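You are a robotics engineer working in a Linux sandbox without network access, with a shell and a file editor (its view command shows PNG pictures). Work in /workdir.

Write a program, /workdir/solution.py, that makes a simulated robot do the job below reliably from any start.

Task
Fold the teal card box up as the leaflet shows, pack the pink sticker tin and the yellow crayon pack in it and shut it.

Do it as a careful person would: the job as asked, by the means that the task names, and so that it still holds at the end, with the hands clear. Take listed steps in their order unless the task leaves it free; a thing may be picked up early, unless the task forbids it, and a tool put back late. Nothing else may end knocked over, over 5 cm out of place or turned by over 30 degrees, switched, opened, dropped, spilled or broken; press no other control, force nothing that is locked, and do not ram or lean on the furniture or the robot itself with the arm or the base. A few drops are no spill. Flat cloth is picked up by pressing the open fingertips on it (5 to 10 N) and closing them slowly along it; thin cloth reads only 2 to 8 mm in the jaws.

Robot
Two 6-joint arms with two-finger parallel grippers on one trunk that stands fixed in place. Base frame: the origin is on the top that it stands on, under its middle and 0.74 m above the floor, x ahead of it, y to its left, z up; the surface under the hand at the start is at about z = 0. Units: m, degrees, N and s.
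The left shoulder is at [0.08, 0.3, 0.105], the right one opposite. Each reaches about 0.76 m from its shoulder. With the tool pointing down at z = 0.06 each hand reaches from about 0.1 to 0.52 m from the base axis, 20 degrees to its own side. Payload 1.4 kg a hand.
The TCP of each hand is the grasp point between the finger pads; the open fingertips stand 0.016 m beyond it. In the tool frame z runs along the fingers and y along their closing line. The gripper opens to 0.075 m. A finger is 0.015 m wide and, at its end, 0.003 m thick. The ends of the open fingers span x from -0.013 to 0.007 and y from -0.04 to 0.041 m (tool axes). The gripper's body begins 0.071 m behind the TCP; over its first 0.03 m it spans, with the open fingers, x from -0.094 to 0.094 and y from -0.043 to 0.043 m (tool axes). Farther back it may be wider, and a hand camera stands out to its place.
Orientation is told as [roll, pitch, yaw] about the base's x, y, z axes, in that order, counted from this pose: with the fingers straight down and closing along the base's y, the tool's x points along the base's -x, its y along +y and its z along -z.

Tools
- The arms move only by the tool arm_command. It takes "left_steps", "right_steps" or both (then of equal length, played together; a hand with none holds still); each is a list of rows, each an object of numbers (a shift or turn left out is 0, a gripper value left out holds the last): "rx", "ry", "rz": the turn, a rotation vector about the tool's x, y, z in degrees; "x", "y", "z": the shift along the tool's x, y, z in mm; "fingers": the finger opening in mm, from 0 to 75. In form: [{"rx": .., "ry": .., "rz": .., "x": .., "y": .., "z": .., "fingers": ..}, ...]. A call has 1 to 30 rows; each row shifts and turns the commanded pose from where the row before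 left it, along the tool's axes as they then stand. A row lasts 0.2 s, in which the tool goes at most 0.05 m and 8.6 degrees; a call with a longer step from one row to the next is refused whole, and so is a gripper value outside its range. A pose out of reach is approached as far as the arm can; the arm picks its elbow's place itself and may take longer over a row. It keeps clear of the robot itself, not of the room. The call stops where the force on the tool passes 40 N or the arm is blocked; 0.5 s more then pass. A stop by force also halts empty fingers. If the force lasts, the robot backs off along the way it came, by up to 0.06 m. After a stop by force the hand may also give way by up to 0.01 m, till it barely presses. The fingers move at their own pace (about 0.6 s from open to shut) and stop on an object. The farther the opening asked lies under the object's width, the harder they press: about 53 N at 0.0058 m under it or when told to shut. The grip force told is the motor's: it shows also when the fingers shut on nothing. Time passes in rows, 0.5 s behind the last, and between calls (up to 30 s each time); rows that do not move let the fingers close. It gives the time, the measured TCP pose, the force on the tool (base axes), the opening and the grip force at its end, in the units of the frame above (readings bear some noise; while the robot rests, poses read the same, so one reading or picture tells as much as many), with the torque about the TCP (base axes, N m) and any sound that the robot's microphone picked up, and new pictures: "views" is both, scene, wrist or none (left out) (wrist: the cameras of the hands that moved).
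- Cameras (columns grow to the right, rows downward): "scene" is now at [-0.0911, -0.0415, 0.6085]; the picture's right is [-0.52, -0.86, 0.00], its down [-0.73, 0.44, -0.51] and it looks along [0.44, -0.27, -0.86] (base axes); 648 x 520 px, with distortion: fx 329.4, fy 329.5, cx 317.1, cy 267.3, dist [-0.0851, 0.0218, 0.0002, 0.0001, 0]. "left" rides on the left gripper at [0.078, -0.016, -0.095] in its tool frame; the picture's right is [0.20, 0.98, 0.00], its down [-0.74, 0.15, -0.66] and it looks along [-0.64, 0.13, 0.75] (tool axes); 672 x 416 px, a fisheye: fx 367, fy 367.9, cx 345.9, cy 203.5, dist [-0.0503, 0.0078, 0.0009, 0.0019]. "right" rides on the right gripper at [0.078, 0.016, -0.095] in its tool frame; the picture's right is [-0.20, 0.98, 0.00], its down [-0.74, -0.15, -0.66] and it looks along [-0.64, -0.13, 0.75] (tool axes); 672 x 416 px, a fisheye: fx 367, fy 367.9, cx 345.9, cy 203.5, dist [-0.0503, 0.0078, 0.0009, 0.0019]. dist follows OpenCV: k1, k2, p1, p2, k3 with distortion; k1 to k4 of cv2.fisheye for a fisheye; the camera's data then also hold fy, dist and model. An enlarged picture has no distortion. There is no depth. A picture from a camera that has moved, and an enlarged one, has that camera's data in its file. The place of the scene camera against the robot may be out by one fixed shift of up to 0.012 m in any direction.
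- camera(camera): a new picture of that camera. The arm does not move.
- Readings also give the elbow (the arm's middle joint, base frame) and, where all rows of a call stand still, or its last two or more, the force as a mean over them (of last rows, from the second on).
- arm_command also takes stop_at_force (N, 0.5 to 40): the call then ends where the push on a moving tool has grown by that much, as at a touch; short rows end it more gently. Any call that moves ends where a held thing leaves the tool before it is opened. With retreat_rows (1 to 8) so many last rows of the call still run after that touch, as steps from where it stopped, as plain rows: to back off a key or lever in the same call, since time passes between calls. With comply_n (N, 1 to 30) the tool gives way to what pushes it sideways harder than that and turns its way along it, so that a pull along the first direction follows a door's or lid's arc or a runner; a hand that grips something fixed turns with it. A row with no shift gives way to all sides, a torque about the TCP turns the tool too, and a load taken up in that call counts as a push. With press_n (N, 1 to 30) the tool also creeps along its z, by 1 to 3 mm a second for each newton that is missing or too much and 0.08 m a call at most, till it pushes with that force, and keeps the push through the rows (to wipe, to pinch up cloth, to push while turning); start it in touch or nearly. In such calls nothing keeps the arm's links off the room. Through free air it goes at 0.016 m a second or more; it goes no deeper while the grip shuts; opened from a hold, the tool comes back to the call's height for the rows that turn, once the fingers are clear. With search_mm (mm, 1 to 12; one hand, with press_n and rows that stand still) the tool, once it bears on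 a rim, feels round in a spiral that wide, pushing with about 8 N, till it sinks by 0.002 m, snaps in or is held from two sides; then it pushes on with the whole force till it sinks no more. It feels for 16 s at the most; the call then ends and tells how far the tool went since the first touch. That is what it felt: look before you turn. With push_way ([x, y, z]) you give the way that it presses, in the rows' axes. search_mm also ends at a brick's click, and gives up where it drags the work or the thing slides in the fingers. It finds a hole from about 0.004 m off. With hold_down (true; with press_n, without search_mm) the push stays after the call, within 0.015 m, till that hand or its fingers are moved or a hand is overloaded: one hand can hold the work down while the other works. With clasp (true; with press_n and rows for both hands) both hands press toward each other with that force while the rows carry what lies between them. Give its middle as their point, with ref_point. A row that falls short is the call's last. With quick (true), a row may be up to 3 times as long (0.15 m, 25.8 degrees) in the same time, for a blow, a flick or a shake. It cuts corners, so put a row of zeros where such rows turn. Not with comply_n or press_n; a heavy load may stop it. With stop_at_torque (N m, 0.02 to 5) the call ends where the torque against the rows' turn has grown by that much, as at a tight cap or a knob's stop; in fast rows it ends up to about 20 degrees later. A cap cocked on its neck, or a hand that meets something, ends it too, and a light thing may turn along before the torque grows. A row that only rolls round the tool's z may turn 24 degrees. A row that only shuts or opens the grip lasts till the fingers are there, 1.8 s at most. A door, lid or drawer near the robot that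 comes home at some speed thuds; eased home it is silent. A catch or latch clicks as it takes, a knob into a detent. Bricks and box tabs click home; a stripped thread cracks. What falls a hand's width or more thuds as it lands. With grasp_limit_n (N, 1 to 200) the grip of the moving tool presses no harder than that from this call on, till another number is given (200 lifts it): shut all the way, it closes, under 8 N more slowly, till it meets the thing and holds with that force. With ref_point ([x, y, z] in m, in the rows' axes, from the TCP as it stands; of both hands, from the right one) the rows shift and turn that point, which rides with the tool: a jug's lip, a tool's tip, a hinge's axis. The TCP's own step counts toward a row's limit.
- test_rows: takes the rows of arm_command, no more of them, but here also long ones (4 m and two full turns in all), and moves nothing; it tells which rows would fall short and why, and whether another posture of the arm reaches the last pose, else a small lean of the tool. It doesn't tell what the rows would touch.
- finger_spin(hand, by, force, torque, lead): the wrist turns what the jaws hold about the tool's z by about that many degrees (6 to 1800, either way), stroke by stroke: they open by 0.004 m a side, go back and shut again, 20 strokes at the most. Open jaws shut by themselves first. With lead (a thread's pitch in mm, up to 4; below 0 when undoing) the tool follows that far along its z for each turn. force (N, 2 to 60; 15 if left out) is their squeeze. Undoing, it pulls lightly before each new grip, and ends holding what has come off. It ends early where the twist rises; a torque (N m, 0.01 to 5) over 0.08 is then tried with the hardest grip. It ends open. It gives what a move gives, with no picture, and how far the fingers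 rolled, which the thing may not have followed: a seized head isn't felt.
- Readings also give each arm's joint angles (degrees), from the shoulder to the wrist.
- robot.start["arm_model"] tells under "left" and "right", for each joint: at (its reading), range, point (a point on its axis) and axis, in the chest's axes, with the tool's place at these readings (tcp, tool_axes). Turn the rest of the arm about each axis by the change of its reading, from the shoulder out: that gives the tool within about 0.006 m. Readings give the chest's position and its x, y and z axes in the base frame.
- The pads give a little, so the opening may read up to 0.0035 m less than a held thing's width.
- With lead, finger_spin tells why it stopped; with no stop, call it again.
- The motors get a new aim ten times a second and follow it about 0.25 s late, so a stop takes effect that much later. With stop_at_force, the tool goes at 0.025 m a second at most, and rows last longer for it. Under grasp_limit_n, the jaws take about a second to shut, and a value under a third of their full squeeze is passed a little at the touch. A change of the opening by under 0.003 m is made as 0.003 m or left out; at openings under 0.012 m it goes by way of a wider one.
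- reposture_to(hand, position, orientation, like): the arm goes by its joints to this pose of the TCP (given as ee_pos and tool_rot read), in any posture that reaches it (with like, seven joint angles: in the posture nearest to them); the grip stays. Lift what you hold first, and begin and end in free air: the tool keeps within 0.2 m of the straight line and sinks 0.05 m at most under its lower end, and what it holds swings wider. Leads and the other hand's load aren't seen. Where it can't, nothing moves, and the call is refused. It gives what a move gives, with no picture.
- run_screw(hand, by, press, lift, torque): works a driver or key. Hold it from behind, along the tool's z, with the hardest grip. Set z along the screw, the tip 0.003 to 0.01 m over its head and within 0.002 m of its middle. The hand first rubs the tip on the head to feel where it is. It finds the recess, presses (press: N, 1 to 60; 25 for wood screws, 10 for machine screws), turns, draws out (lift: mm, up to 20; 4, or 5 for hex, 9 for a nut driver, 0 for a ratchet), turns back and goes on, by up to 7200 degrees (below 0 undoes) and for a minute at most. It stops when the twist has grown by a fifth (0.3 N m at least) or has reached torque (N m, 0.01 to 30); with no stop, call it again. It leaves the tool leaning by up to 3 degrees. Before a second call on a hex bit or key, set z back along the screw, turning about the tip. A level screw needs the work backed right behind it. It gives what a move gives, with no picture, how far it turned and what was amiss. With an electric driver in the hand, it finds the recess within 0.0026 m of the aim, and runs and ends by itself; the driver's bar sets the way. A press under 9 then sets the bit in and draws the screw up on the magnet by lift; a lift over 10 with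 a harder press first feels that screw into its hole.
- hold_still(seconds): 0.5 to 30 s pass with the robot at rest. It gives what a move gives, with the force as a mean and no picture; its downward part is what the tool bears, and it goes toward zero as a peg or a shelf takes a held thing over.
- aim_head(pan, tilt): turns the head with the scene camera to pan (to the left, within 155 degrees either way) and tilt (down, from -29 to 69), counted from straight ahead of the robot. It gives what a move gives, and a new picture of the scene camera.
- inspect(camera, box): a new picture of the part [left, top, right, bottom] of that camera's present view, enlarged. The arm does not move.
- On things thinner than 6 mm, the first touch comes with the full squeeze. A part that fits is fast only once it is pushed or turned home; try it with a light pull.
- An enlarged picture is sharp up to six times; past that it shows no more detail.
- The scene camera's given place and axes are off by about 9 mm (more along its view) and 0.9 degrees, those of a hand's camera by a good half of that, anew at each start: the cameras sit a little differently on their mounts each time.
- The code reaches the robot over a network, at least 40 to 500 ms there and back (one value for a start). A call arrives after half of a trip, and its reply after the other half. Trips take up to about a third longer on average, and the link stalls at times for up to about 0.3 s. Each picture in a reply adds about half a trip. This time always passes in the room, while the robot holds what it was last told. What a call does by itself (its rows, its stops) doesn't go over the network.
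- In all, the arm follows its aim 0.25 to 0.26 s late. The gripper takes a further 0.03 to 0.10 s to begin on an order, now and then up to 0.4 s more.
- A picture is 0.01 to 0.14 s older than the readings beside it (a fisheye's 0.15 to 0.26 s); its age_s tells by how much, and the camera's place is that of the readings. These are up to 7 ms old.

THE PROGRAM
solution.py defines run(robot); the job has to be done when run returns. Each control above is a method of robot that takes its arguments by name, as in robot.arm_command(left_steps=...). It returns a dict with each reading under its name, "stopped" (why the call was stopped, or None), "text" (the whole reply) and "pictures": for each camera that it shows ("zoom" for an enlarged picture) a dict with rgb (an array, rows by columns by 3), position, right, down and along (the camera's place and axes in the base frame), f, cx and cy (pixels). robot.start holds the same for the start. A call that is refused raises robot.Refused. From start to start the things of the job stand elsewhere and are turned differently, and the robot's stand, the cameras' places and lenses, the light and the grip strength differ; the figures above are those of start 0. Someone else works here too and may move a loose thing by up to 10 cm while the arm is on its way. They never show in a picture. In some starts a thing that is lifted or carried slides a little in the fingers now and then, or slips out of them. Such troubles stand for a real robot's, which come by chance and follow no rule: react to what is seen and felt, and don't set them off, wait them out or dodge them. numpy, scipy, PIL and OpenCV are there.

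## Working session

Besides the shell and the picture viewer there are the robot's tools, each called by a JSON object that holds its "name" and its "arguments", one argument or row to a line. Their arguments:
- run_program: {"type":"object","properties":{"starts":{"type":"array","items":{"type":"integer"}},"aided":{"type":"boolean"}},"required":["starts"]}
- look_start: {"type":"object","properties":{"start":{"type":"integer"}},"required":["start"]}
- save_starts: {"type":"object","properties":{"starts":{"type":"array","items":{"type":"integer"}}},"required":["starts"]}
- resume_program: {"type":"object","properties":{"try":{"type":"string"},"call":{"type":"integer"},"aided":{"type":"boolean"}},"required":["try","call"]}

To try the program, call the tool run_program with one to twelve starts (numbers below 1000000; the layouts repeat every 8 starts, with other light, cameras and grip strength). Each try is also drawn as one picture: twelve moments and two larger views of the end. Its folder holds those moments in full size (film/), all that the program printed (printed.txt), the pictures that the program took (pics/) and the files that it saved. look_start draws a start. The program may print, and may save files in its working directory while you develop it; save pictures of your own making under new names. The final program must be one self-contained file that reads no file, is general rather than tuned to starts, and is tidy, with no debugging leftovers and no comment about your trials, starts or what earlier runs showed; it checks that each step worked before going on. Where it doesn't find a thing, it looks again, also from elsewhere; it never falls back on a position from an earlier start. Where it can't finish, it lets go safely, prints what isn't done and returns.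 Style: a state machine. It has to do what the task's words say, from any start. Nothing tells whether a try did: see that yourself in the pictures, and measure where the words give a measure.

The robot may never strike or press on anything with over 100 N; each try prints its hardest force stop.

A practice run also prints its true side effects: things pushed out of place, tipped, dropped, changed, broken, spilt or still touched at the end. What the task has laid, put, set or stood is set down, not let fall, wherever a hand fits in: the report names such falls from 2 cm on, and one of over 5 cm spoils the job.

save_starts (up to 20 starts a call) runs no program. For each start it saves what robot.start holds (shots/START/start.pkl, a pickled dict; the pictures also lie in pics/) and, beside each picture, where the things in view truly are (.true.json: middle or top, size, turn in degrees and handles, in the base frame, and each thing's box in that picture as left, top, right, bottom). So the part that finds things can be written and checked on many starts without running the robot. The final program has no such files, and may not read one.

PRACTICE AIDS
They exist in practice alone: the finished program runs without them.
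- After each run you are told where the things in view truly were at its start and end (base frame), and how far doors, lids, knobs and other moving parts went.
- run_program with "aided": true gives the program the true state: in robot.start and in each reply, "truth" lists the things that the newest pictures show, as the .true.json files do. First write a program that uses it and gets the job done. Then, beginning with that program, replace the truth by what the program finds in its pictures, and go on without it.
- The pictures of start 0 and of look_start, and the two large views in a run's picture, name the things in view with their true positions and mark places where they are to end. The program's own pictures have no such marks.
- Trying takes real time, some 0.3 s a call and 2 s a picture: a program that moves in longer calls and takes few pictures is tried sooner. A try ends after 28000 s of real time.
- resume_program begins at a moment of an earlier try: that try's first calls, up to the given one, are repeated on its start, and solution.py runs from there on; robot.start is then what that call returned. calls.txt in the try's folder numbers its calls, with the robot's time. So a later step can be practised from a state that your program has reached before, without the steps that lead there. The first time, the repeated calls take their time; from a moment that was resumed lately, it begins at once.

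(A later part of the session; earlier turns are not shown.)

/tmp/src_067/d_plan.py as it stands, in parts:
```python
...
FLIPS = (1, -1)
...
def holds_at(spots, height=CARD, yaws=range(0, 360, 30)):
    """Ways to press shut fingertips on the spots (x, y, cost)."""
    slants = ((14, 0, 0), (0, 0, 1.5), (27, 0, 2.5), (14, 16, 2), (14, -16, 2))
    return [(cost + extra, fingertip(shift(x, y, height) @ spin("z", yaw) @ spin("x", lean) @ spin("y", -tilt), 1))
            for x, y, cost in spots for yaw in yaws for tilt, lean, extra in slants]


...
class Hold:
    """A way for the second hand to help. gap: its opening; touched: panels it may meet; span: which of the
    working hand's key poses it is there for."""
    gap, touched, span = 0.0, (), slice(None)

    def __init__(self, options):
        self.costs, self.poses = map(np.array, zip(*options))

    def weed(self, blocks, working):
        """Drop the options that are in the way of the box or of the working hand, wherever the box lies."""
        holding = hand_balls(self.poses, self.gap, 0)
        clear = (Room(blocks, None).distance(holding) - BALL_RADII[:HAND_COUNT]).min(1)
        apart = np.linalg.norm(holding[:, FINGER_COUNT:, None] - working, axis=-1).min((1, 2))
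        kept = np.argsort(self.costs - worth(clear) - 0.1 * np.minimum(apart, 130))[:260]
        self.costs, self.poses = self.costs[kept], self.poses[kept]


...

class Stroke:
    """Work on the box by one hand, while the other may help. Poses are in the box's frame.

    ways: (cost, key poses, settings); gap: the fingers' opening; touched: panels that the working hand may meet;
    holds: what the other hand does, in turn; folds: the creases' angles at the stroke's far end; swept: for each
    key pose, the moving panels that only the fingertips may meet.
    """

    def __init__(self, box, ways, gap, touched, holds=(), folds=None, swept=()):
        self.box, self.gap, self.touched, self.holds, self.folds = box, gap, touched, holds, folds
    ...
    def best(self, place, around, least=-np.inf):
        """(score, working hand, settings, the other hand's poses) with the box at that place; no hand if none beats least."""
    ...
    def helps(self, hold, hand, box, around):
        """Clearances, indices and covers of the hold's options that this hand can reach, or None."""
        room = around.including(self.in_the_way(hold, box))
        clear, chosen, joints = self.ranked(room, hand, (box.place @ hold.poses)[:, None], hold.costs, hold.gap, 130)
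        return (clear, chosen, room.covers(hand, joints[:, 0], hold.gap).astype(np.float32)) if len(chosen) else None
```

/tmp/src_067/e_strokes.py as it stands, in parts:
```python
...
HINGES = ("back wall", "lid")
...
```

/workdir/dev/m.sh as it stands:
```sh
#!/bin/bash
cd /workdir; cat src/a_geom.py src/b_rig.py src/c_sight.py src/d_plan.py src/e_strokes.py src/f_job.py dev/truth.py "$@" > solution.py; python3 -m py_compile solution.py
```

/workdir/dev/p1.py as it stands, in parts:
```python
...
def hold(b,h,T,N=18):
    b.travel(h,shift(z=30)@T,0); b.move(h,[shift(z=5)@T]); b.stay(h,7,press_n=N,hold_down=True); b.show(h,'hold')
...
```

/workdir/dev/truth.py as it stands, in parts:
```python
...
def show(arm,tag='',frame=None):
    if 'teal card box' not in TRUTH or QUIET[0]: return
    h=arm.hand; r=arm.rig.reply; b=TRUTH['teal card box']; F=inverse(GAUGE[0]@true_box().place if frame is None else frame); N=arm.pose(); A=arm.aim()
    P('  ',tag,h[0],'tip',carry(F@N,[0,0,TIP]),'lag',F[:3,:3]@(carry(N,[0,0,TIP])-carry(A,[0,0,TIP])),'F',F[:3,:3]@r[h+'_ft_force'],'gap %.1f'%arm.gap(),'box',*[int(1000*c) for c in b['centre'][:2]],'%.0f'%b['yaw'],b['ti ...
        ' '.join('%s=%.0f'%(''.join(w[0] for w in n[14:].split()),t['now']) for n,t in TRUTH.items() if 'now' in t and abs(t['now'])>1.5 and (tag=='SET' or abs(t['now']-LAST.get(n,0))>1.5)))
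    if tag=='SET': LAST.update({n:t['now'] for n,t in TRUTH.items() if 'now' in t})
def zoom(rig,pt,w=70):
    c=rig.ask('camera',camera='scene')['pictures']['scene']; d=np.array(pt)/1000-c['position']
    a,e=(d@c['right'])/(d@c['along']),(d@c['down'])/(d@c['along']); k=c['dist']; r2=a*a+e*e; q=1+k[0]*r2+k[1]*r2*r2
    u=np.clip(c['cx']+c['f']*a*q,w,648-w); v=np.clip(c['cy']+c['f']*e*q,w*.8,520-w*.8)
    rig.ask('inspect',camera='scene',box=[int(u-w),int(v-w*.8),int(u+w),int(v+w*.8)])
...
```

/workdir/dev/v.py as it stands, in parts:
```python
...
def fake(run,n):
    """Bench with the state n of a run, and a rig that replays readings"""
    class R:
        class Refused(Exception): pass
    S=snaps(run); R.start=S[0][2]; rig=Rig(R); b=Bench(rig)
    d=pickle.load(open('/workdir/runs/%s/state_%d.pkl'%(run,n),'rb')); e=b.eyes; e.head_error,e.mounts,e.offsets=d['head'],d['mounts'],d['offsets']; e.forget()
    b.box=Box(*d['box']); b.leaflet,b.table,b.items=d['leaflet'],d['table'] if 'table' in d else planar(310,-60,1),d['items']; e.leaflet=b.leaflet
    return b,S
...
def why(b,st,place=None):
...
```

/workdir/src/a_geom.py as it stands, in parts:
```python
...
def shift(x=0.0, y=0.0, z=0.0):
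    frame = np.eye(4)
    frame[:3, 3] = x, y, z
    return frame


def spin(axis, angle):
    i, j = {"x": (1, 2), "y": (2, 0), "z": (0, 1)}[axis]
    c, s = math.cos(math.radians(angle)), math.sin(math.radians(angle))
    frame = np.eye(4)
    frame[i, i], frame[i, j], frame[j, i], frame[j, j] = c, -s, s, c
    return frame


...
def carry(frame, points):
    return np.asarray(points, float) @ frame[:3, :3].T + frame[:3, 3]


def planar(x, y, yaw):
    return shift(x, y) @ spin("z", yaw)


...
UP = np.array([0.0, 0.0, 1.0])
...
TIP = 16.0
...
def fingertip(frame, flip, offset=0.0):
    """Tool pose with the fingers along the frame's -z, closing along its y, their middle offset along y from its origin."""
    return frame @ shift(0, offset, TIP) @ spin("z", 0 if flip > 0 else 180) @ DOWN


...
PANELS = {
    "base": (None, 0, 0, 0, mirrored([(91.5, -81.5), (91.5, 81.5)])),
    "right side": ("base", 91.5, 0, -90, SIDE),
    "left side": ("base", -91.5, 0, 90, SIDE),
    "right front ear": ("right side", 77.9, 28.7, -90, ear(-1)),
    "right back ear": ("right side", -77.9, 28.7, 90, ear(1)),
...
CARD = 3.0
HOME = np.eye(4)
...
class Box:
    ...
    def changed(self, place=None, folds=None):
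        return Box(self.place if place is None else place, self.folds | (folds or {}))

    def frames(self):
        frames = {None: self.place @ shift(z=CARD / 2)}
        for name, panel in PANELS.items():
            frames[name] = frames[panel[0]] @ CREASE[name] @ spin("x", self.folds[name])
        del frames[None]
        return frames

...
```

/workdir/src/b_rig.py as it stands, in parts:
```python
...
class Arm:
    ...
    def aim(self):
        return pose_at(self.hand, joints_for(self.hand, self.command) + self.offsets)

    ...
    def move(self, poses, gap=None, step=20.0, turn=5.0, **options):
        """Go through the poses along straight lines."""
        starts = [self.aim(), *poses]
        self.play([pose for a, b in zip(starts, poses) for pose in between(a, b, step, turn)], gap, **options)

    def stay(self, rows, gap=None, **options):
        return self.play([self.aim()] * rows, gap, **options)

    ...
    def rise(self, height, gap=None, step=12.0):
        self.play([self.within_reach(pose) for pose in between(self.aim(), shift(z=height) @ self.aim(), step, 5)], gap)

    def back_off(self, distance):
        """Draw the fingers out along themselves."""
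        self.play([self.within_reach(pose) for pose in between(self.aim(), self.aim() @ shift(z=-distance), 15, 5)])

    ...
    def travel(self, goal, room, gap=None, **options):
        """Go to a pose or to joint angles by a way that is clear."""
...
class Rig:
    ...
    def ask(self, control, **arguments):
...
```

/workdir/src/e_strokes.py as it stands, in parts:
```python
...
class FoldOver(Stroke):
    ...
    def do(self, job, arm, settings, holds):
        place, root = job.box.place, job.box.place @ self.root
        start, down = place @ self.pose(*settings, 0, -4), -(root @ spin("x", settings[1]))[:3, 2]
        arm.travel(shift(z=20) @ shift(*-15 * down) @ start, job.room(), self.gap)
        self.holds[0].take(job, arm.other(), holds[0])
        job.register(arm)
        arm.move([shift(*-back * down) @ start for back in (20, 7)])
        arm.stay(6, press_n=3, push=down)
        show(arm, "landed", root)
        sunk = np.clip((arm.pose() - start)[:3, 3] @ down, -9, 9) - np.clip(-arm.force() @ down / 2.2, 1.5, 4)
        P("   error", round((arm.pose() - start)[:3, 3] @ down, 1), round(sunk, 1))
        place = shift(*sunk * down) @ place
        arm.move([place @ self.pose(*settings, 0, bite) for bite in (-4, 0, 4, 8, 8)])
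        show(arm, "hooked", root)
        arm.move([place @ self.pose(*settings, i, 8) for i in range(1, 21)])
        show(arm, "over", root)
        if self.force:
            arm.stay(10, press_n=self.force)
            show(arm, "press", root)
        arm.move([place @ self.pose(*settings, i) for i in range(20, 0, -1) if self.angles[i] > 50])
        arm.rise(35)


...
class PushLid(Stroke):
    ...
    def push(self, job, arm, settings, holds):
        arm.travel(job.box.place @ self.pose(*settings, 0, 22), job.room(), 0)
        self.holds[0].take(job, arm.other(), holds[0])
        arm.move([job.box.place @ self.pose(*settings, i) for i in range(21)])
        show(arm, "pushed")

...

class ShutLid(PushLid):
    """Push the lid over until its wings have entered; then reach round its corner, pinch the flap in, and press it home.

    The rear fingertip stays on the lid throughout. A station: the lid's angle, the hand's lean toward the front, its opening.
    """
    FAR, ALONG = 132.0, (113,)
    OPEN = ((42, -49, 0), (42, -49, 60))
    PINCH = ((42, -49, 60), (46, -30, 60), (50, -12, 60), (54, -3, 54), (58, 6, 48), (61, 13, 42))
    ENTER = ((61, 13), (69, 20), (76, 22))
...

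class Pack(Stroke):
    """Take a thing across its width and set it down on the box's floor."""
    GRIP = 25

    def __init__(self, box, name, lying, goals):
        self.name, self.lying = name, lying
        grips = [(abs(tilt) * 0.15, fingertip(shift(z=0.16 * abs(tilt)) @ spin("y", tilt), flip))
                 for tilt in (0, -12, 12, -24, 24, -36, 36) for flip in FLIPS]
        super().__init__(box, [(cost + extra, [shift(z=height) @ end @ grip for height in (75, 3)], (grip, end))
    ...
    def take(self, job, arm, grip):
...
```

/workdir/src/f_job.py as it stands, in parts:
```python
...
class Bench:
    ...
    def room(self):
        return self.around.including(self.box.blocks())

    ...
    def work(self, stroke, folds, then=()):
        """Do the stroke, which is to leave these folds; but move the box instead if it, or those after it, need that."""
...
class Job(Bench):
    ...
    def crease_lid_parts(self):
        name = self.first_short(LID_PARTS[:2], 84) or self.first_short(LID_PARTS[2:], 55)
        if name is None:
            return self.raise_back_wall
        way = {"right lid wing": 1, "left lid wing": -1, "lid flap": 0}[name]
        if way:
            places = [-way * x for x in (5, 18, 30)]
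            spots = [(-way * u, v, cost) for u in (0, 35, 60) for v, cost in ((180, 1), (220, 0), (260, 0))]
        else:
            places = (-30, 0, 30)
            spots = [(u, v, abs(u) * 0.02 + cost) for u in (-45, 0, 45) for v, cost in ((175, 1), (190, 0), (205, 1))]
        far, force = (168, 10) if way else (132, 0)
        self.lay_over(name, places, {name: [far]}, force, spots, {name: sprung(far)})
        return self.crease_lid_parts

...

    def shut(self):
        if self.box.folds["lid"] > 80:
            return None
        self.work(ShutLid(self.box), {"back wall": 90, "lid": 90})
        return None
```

```bash
cd /workdir; cat > dev/l.sh <<'EOF'
#!/bin/bash
# l.sh RUN [width]: the whole log, compact
cd /workdir; cat runs/$1_start*/out.txt | grep -v "^    [a-z~^]" | sed -E 's/array|np.float64//g; s/ +/ /g; s/\[ /[/g' | cut -c1-${2:-170}
EOF
chmod +x dev/l.sh; dev/l.sh 070 | grep -v "^ \(locate\|item\|down\|gripped\|hold\|round\|back\) "
```

```text
-- FoldOver lid flap 17.0 left (0, -30, 0, 1) [-0. 175.] call 615
 register left 61 0.98 [4.6 -2. 1.6]
 landed l tip [-0.5 31.5 9.1] lag [-0.5 0.1 -0.1] F [1.6 3.8 4.3] gap 35.7 box 260 4 -21 0 rs=91
 error -2.5 -5.0
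 hooked l tip [0.3 26.2 13.8] lag [0.3 3.6 -4.1] F [2.2 3.7 -0.3] gap 35.7 box 260 4 -21 0 lf=18 rs=91
 over l tip [0.9 -31.5 34.7] lag [0.9 6.2 -4. ] F [1.3 3.4 1.2] gap 35.7 box 260 4 -21 0 lf=117 rs=91
 look 420 0.97 at [260. 4. -21.] err [-7.9 4.8 1.2] | rs=91 lf=59 | STATE 636
-- TurnEar right back ear 18.5 left (0, 1) [0. -30.] call 636
 look 424 0.96 at [261. 4. -21.] err [-8.1 4.5 1.2] | rfe=90 rbe=93 | STATE 652
-- TurnEar left back ear 17.8 left (0, -1) [-0. -30.] call 652
 look 424 0.96 at [259. 6. -21.] err [-8. 4.1 1.3] | lbe=92 | STATE 667
-- LiftLid 14.4 left (-1, 70, 20, 8, -1) [0. -0.] call 667
 up l tip [-91.8 101.9 125.6] lag [-4.5 7.4 1.9] F [-1.2 4. -3.3] gap 2.7 box 259 6 -21 0 llw=85 l=-6 bw=71
 bent l tip [-91.7 133.2 97. ] lag [-4.3 11.1 6.1] F [-0.8 0.6 4.8] gap 2.7 box 259 6 -21 0 llw=84 l=39 bw=28
 look 445 0.96 at [259. 7. -21.] err [-8.4 3.8 1.7] | bw=22 l=13 llw=85 | STATE 687
MOVE [230.6 -69.2 -34.3] 4.6
-- Carry 20.0 left call 687
 look 470 0.92 at [239. -71. -35.] err [-6.1 3.6 1.4] | | STATE 697
-- PushLid 8.8 left (0, 110, 88, -45, 1) [-0. -79.] call 697
 pushed l tip [-1.1 8. 147.8] lag [0.3 2.6 -1.4] F [-2.2 2.3 -0.2] gap 0.0 box 247 -62 -35 0 l=43 bw=90
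 look 468 0.92 at [247. -62. -35.] err [-6.2 3.4 1.7] wt+3 | bw=35 l=16 | STATE 708
-- Pack pink sticker tin 7.1 right call 712
HITCH pack the fingers are not beside the pink sticker tin
 look 468 0.91 at [247. -62. -35.] err [-6.2 3.4 1.7] wt+3 | | STATE 722
-- Pack pink sticker tin 7.1 right call 726
 register right 174 0.78 [-1.6 0.8 -0. ]
 set r tip [36.4 3.1 13.3] lag [-0.6 0.1 -0. ] F [0.5 -0.3 2.8] gap 53.4 box 247 -62 -35 0 
 look 468 0.91 at [247. -62. -35.] err [-6.2 3.4 1.7] wt+3 | | STATE 742
-- Pack yellow crayon pack 9.5 right call 744
 set r tip [-38.8 3.5 11.3] lag [-1.8 0.5 0. ] F [0.1 -2. 1. ] gap 49.6 box 247 -62 -35 0 
 look 469 0.91 at [247. -62. -35.] err [-6.1 3.4 1.7] wt+3 | | STATE 760
STATE 761
-- ShutLid 7.1 left (0, 113, 75, -25, 1) [0. -79.] call 761
 .0 l tip [-2.2 176.1 136.4] lag [-1.4 0.4 0.5] F [-1.2 -1.2 -0.4] gap 0.0 box 256 -56 -34 0 bw=46
 .4 l tip [-1.4 138.4 156.4] lag [0.1 0.3 -0.6] F [1.7 2.2 0.1] gap 0.0 box 256 -56 -34 0 l=20 bw=58
 .8 l tip [-2.3 96.5 166.8] lag [-0.1 -0. -0.9] F [2.9 2.5 0.2] gap 0.0 box 256 -56 -34 0 l=24 bw=71
 .12 l tip [-3.2 53.6 166.3] lag [-0.2 -0.2 -0.9] F [1.6 1.2 0.8] gap 0.0 box 256 -56 -34 0 l=27 bw=84
 .16 l tip [-4. 13.9 154.1] lag [-0.3 0.9 -1.9] F [1.2 0.5 -0.8] gap 0.0 box 256 -56 -34 0 l=38 bw=90
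 .20 l tip [-4.6 1.2 145.2] lag [-0.7 1.9 -1.5] F [-2.9 1.8 -1.4] gap 0.0 box 256 -56 -34 0 l=45 bw=90
 pushed l tip [-4.6 1.2 145.2] lag [-0.7 1.9 -1.5] F [-2.9 1.8 -1.4] gap 0.0 box 256 -56 -34 0 l=45 bw=90
 .0 l tip [-3.8 -10.9 156. ] lag [0.3 1.1 -0.7] F [-1.4 1.5 0.4] gap 22.1 box 256 -56 -34 0 l=46 bw=90
 .4 l tip [-3.6 -20.5 166.4] lag [0.8 1.3 -1.6] F [-2.3 1.7 -0.8] gap 52.7 box 256 -56 -34 0 l=46 bw=90
 .8 l tip [-3.6 -21.3 168.3] lag [0.7 0.6 0.3] F [-1.3 1.5 0.6] gap 59.8 box 256 -56 -34 0 l=46 bw=90
 open l tip [-3.6 -21.3 168.3] lag [0.7 0.6 0.3] F [-1.3 1.5 0.6] gap 59.8 box 256 -56 -34 0 l=46 bw=90
 left l tip [-4.1 -20.8 168.6] lag [0.8 0.3 0.6] F [-0. 1.2 0.2] gap 59.8 box 256 -57 -34 0 l=45 bw=90
 .0 l tip [-3.3 -32.9 156.2] lag [0.9 -0.4 1.2] F [1.7 -0. 1.4] gap 59.8 box 255 -57 -34 0 l=49 bw=90
 .4 l tip [-3.4 -41.9 141.5] lag [1. -0.6 1.1] F [-2.1 3.1 -1.5] gap 59.8 box 255 -57 -34 0 l=53 bw=90
 .8 l tip [-3.8 -46.1 131.1] lag [0.7 -2.2 1.6] F [-0.9 2.9 -1.4] gap 56.8 box 255 -57 -34 0 lf=62 llw=87 l=57 bw=90
 .12 l tip [-4.9 -50.3 120.9] lag [0.4 -4.3 1.7] F [-3.1 2.7 -2.3] gap 51.0 box 256 -57 -34 0 lf=70 llw=88 l=62 bw=90
 .16 l tip [-4.3 -50.7 113.2] lag [1. -5. 1.3] F [-2.6 1.3 0.1] gap 44.9 box 256 -57 -34 0 lf=74 llw=88 l=68 bw=88
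 .20 l tip [-4. -51.1 113.2] lag [0.8 -4.6 1.3] F [-0.8 1.7 0.3] gap 42.2 box 256 -56 -34 0 lf=75 llw=88 l=70 bw=86
 astride l tip [-4. -51.1 113.2] lag [0.8 -4.6 1.3] F [-0.8 1.7 0.3] gap 42.2 box 256 -56 -34 0 lf=75 llw=88 l=70 bw=86
 pinch l tip [-4.6 -59.3 113.3] lag [0.6 -2.9 1.4] F [0.4 -1.2 1.5] gap 0.0 box 262 -48 -34 0 llw=88 l=75 lbe=89 bw=87
 .0 l tip [-6.2 -62.8 107.4] lag [-0.9 -0.6 1.4] F [-1.7 4. -1.6] gap 0.0 box 262 -48 -34 0 llw=88 l=78 lbe=89 bw=87
 .4 l tip [-6.4 -68.8 89.6] lag [-1. -0.3 0.1] F [2.7 -4.2 2.5] gap 0.0 box 262 -48 -34 0 llw=88 l=83 lbe=90 bw=88
 entered l tip [-6.4 -68.8 89.6] lag [-1. -0.3 0.1] F [2.7 -4.2 2.5] gap 0.0 box 262 -48 -34 0 llw=88 l=83 lbe=90 bw=88
 opened l tip [-5.7 -69.9 89.3] lag [-0.8 -0.6 -0.1] F [1. -0.9 1.4] gap 16.0 box 262 -47 -34 0 llw=88 l=83 lbe=90 bw=87
 .0 l tip [-4.9 -70.8 85.1] lag [0. -0.6 0.2] F [2.6 -3. 1.3] gap 16.0 box 262 -47 -34 0 lf=57 llw=88 l=84 lbe=90 bw=89
 .4 l tip [-5.2 -72.7 78.2] lag [-0.3 -0.6 2.3] F [1.8 -1.9 4.1] gap 16.0 box 262 -47 -34 0 lf=39 llw=88 l=86 lbe=90 bw=90
 .8 l tip [-5.4 -72.8 77.8] lag [-0.5 -0.7 1.9] F [1.1 -0.7 3.2] gap 16.0 box 262 -47 -34 0 lf=38 llw=88 l=86 lbe=90 bw=90
 press l tip [-5.2 -72.8 74.3] lag [-0.3 -0.7 -0.1] F [-0.5 0.3 7.2] gap 16.0 box 262 -47 -34 0 lf=26 llw=88 l=87 rlw=88 lbe=90 bw=90
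 press l tip [-6. -73.3 69.7] lag [-1. -1.3 -0.1] F [-2.8 2.5 16. ] gap 16.0 box 262 -47 -34 0 lf=4 llw=88 l=88 rlw=88 lbe=90 bw=90
 SET l tip [-6.5 -72.9 101.7] lag [-1.5 -0.8 -8.2] F [0.4 1.1 -0.3] gap 16.0 box 262 -47 -34 0 lf=26 llw=88 l=80 rlw=88 lbe=90 bw=88 wt=86 fw=90 rbe=92 iw=93 lfe=90 ls=89
 look 306 0.71 at [334. 102. -16.] err [-10.4 5.9 1.3] wt+4 iw-3 bw+37 l-47 rlw-39 llw-50 lf+12 | rbe=88 bw=51 l=53 | STATE 803
 SET l tip [-109.3 255.2 186.5] lag [-0.2 1.5 -0.5] F [-0.1 -0.8 0. ] gap 16.0 box 334 102 -16 0 lf=27 llw=88 l=53 rlw=88 lbe=88 bw=51 wt=86 fw=90 rbe=88 iw=93 lfe=90 ls=
```

```bash
cd /workdir; cp src/e_strokes.py /tmp/e_strokes_pinch.py; python3 - <<'EOF'
p='src/e_strokes.py'; s=open(p).read()
a=s.index('class ShutLid(PushLid):'); b=s.index('class Pack(Stroke):')
s=s[:a]+'''class TuckFlap(PushLid):
    """Push the lid over until its wings have entered; the other hand then takes it over by the flap and pokes that in
    behind the front wall, while the first backs the box."""
    OVER, BACK = 54.0, (0, 86, 44)
    DEPTH, STATIONS = 30.0, ((57, 78), (59, 94), (62, 107), (65, 115), (66, 116), (71, 116), (75, 114))

    def __init__(self, box):
        super().__init__(box)
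        first = self.on_flap(self.OVER, box.folds["lid flap"], 14)
        self.holds += [Poke([first, self.on_flap(*self.STATIONS[-1])])]

    def on_flap(self, lid, flap, off=0.0):
        return carry(self.stages[-1].changed(folds={"lid": lid, "lid flap": flap}).frames()["lid flap"], [0, self.DEPTH, -CARD - off])

    def key_poses_of(self, *way):
        return super().key_poses_of(*way) + [self.on_lid(way, self.OVER), self.backing(way)]

    def on_lid(self, way, angle, off=0.0):
        pose = self.pose(*way, 20)
        return shift(*np.diff([carry(self.stages[-1].changed(folds={"lid": lid}).frames()["lid"], [0, way[1], -CARD - up])
                               for lid, up in ((self.FAR - 90, 0), (angle, off))], axis=0)[0]) @ pose

    def backing(self, way, behind=0.0, above=0.0):
        return fingertip(shift(*self.BACK) @ shift(0, behind, above) @ spin("x", -55) @ spin("y", np.clip(way[3], -25, 25)), way[4])

    def do(self, job, arm, settings, holds):
        other = arm.other()
        self.push(job, arm, settings, holds)
        place, poke = job.box.place, holds[1].copy()

        def poking(point):
            poke[:3, 3] = carry(place, point) - TIP * poke[:3, 2]
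            return poke.copy()

        self.holds[0].leave(other)
        job.box = self.stages[-1].changed(place, {"lid": self.OVER})
        other.move([shift(*place[:3, 1] * -45) @ other.aim()])
        arm.move([place @ self.on_lid(settings, self.OVER)], step=8)
        show(arm, "over")
        other.travel(poking(self.on_flap(self.OVER, self.box.folds["lid flap"], 22)), job.room(), 0)
        other.move([poking(self.on_flap(self.OVER + 2, self.box.folds["lid flap"] + 8))], step=8)
        show(other, "taken")
        arm.move([place @ pose for pose in (self.on_lid(settings, self.OVER, 18), self.backing(settings, 16, 40), self.backing(settings, 16),
                                            self.backing(settings, -3))], step=15)
        show(arm, "backing")
        bias, backing = np.zeros(3), arm.pose()
        for station in self.STATIONS:
            goal = poking(self.on_flap(*station) + [0, -3, 0])
            other.move([shift(*bias) @ goal], step=6)
            given = place[:3, 1] * ((arm.pose() - backing)[:3, 3] @ place[:3, 1])
            bias += goal[:3, 3] + given - other.pose()[:3, 3]
            show(other, "poke %d %d given %.1f" % (*station, np.linalg.norm(given)))
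        zoom(job.rig, place[:3, 3], 110)
        other.move([shift(*given) @ poking(self.on_flap(*self.STATIONS[-1]) + [0, -14, 0])], step=5)
        show(other, "eased")
        other.move([poking(self.on_flap(*self.STATIONS[-1]) + [0, -40, 8])], step=8)
        show(other, "SET")
        arm.back_off(40)
        show(arm, "SET")


class PressLid(Stroke):
    """Press the lid home near its front edge."""

    def __init__(self, box):
        heights = [carry(box.changed(HOME, {"lid": angle}).frames()["lid"], [0, 132, -CARD / 2]) for angle in (box.folds["lid"], 91)]
        self.rise = heights[0] - heights[1]
        super().__init__(box, [(cost, [shift(*self.rise + 25 * UP) @ pose, pose], pose)
                               for cost, pose in holds_at([(x, heights[1][1], abs(x) * 0.05) for x in (-30, 0, 30)], heights[1][2])],
                         0.0, tuple(PANELS))

    def do(self, job, arm, pose, holds):
        arm.travel(job.box.place @ shift(*self.rise + 25 * UP) @ pose, job.room(), 0)
        arm.move([job.box.place @ shift(*way) @ pose for way in (self.rise, 3 * UP)], step=8)
        show(arm, "down")
        arm.stay(10, press_n=12)
        show(arm, "press")
        arm.rise(35)
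        show(arm, "SET")


'''+s[b:]
s=s.replace('''        self.holds[0].take(job, arm.other(), holds[0])
        arm.move([job.box.place @ self.pose(*settings, i) for i in range(21)])''','''        self.holds[0].take(job, arm.other(), holds[0])
        job.box = job.box.changed(shift(*(arm.other().pose() - holds[0])[:2, 3]) @ job.box.place)
        arm.move([job.box.place @ self.pose(*settings, i) for i in range(21)])''')
open(p,'w').write(s)

p='src/d_plan.py'; s=open(p).read()
s=s.replace('''    working hand's key poses it is there for."""
    gap, touched, span = 0.0, (), slice(None)
''','''    working hand's key poses it is there for; moves: shifts of its pose that it goes through."""
    gap, touched, span, moves = 0.0, (), slice(None), np.array([HOME])
''')
s=s.replace("(box.place @ hold.poses)[:, None], hold.costs","box.place @ hold.moves @ hold.poses[:, None], hold.costs")
s=s.replace('''class Stroke:
''','''class Poke(Hold):
    """Push against the box's front with shut fingertips, through these points."""
    touched, span = tuple(PANELS), slice(5, None)

    def __init__(self, points):
        super().__init__([(abs(lean - 58) * 0.1 + abs(aside) * 0.08 + abs(roll) * 0.05,
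                           fingertip(shift(*points[0]) @ spin("z", aside) @ spin("x", lean) @ spin("z", roll), flip))
                          for lean in (36, 47, 58, 69) for aside in (-36, -18, 0, 18, 36) for roll in (-30, 0, 30) for flip in FLIPS])
        self.moves = np.array([shift(*point - points[0]) for point in points])

    def leave(self, arm):
        arm.back_off(30)


class Stroke:
''')
open(p,'w').write(s)
p='src/f_job.py'; s=open(p).read()
a=s.index('    def shut(self):')
s=s[:a]+'''    def shut(self):
        wall, lid = (self.box.folds[name] for name in HINGES)
        if wall > 84 and lid > 87:
            return None
        if wall > 80 and lid > 71:
            self.work(PressLid(self.box), {"back wall": 89, "lid": 91, "lid flap": 88})
        else:
            self.work(TuckFlap(self.box), {"back wall": 88, "lid": 77, "lid flap": 96})
        return self.shut
'''
s=s.replace("(168, 10) if way else (132, 0)","(168, 10) if way else (128, 0)").replace("LID_PARTS[2:], 55)","LID_PARTS[2:], 45)")
open(p,'w').write(s)
EOF
cat > /tmp/x.py <<'EOF'
def main(b):
    for i in range(4):
        if not b.shut(): break
    b.rig.ask('hold_still',seconds=30); show(b.working,'SET')
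EOF
dev/m.sh /tmp/x.py; cat > /tmp/t.py <<'EOF'
from v import *
b,S=fake('070_start6',761)
st=TuckFlap(b.box); why(b,st)
for yaw in range(-60,61,20):
    print(yaw,[ '%d%s'%(r[0],(r[1] or '-')[0]) for x in (200,260,320) for y in (-120,-40,40,120) for r in [st.best(planar(x,y,yaw),b.around,-30)]])
print([st.on_flap(*s) for s in st.STATIONS])
EOF
dev/py.sh /tmp/t.py
```

```text
score 10.9 left (0, 110, 75, -25, 1) cost 2.0 clear [22.8 44.1 63.  63.  63.  63.  25.9] jroom [11.4 11.  21.5 34.5 48.2 51.1 35.3]
  swept links [119.5]
  hold cost 3.3 clear [15.7] apart [267.4 223.5 174.9 123.6  74.9]
  hold cost 0.0 clear [55.3] apart [ 49.7 173.5]
-60 ['-12l', '1l', '-8l', '-30-', '-30-', '-30-', '-30-', '-30-', '-30-', '-30-', '-30-', '-30-']
-40 ['-9l', '10l', '7l', '-2l', '5l', '9l', '9l', '0l', '-30-', '-30-', '-30-', '0l']
-20 ['4l', '11l', '9l', '-30-', '8l', '9l', '9l', '4l', '7l', '8l', '7l', '4l']
0 ['7l', '6l', '-30-', '-30-', '9l', '9l', '8l', '-30-', '9l', '9l', '9l', '3l']
20 ['4l', '0l', '-30-', '-30-', '6l', '7l', '-30-', '-30-', '6l', '4l', '3l', '0l']
40 ['-30-', '-30-', '-30-', '-30-', '5l', '1l', '-30-', '-30-', '-30-', '-30-', '-21l', '-30-']
60 ['-30-', '-30-', '-30-', '-30-', '-30-', '0l', '-30-', '-30-', '-30-', '-30-', '-30-', '-30-']
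[array([  0. , -70.2, 124. ]), array([  0. , -66. , 113.2]), array([  0. , -62.3, 102.7]), array([  0. , -60.2,  94.4]), array([  0. , -60.3,  91.9]), array([  0. , -62.6,  79.4]), array([  0. , -64.6,  69.3])]
```

```bash
cd /workdir; wc -l src/*.py dev/*.py; cat /tmp/x.py; cat dev/m.sh dev/st.sh
```

```text
   357 src/a_geom.py
   147 src/b_rig.py
   530 src/c_sight.py
   207 src/d_plan.py
   500 src/e_strokes.py
   372 src/f_job.py
    29 dev/cam.py
    22 dev/e1.py
     6 dev/e10.py
    36 dev/e11.py
    25 dev/e2.py
    23 dev/e3.py
    20 dev/e4.py
    15 dev/e5.py
    24 dev/e6.py
    25 dev/e7.py
     4 dev/e8.py
    17 dev/e9.py
    37 dev/kin.py
    30 dev/kin2.py
    76 dev/lib0.py
    72 dev/lib1.py
    89 dev/lib2.py
    15 dev/mont.py
    10 dev/off.py
    70 dev/p1.py
    40 dev/p2.py
    21 dev/t.py
     8 dev/t1.py
    20 dev/t2.py
    74 dev/t3.py
    13 dev/t4.py
    25 dev/t5.py
    11 dev/t6.py
    21 dev/t7.py
   107 dev/truth.py
    55 dev/v.py
    47 dev/vis0.py
  3200 total
def main(b):
    for i in range(4):
        if not b.shut(): break
    b.rig.ask('hold_still',seconds=30); show(b.working,'SET')
#!/bin/bash
cd /workdir; cat src/a_geom.py src/b_rig.py src/c_sight.py src/d_plan.py src/e_strokes.py src/f_job.py dev/truth.py "$@" > solution.py; python3 -m py_compile solution.py
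#!/bin/bash
# st.sh RUN N : embed that run's state_N.pkl
cd /workdir; echo "STATE='$(base64 -w0 runs/$1/state_$2.pkl)'" >> solution.py
```

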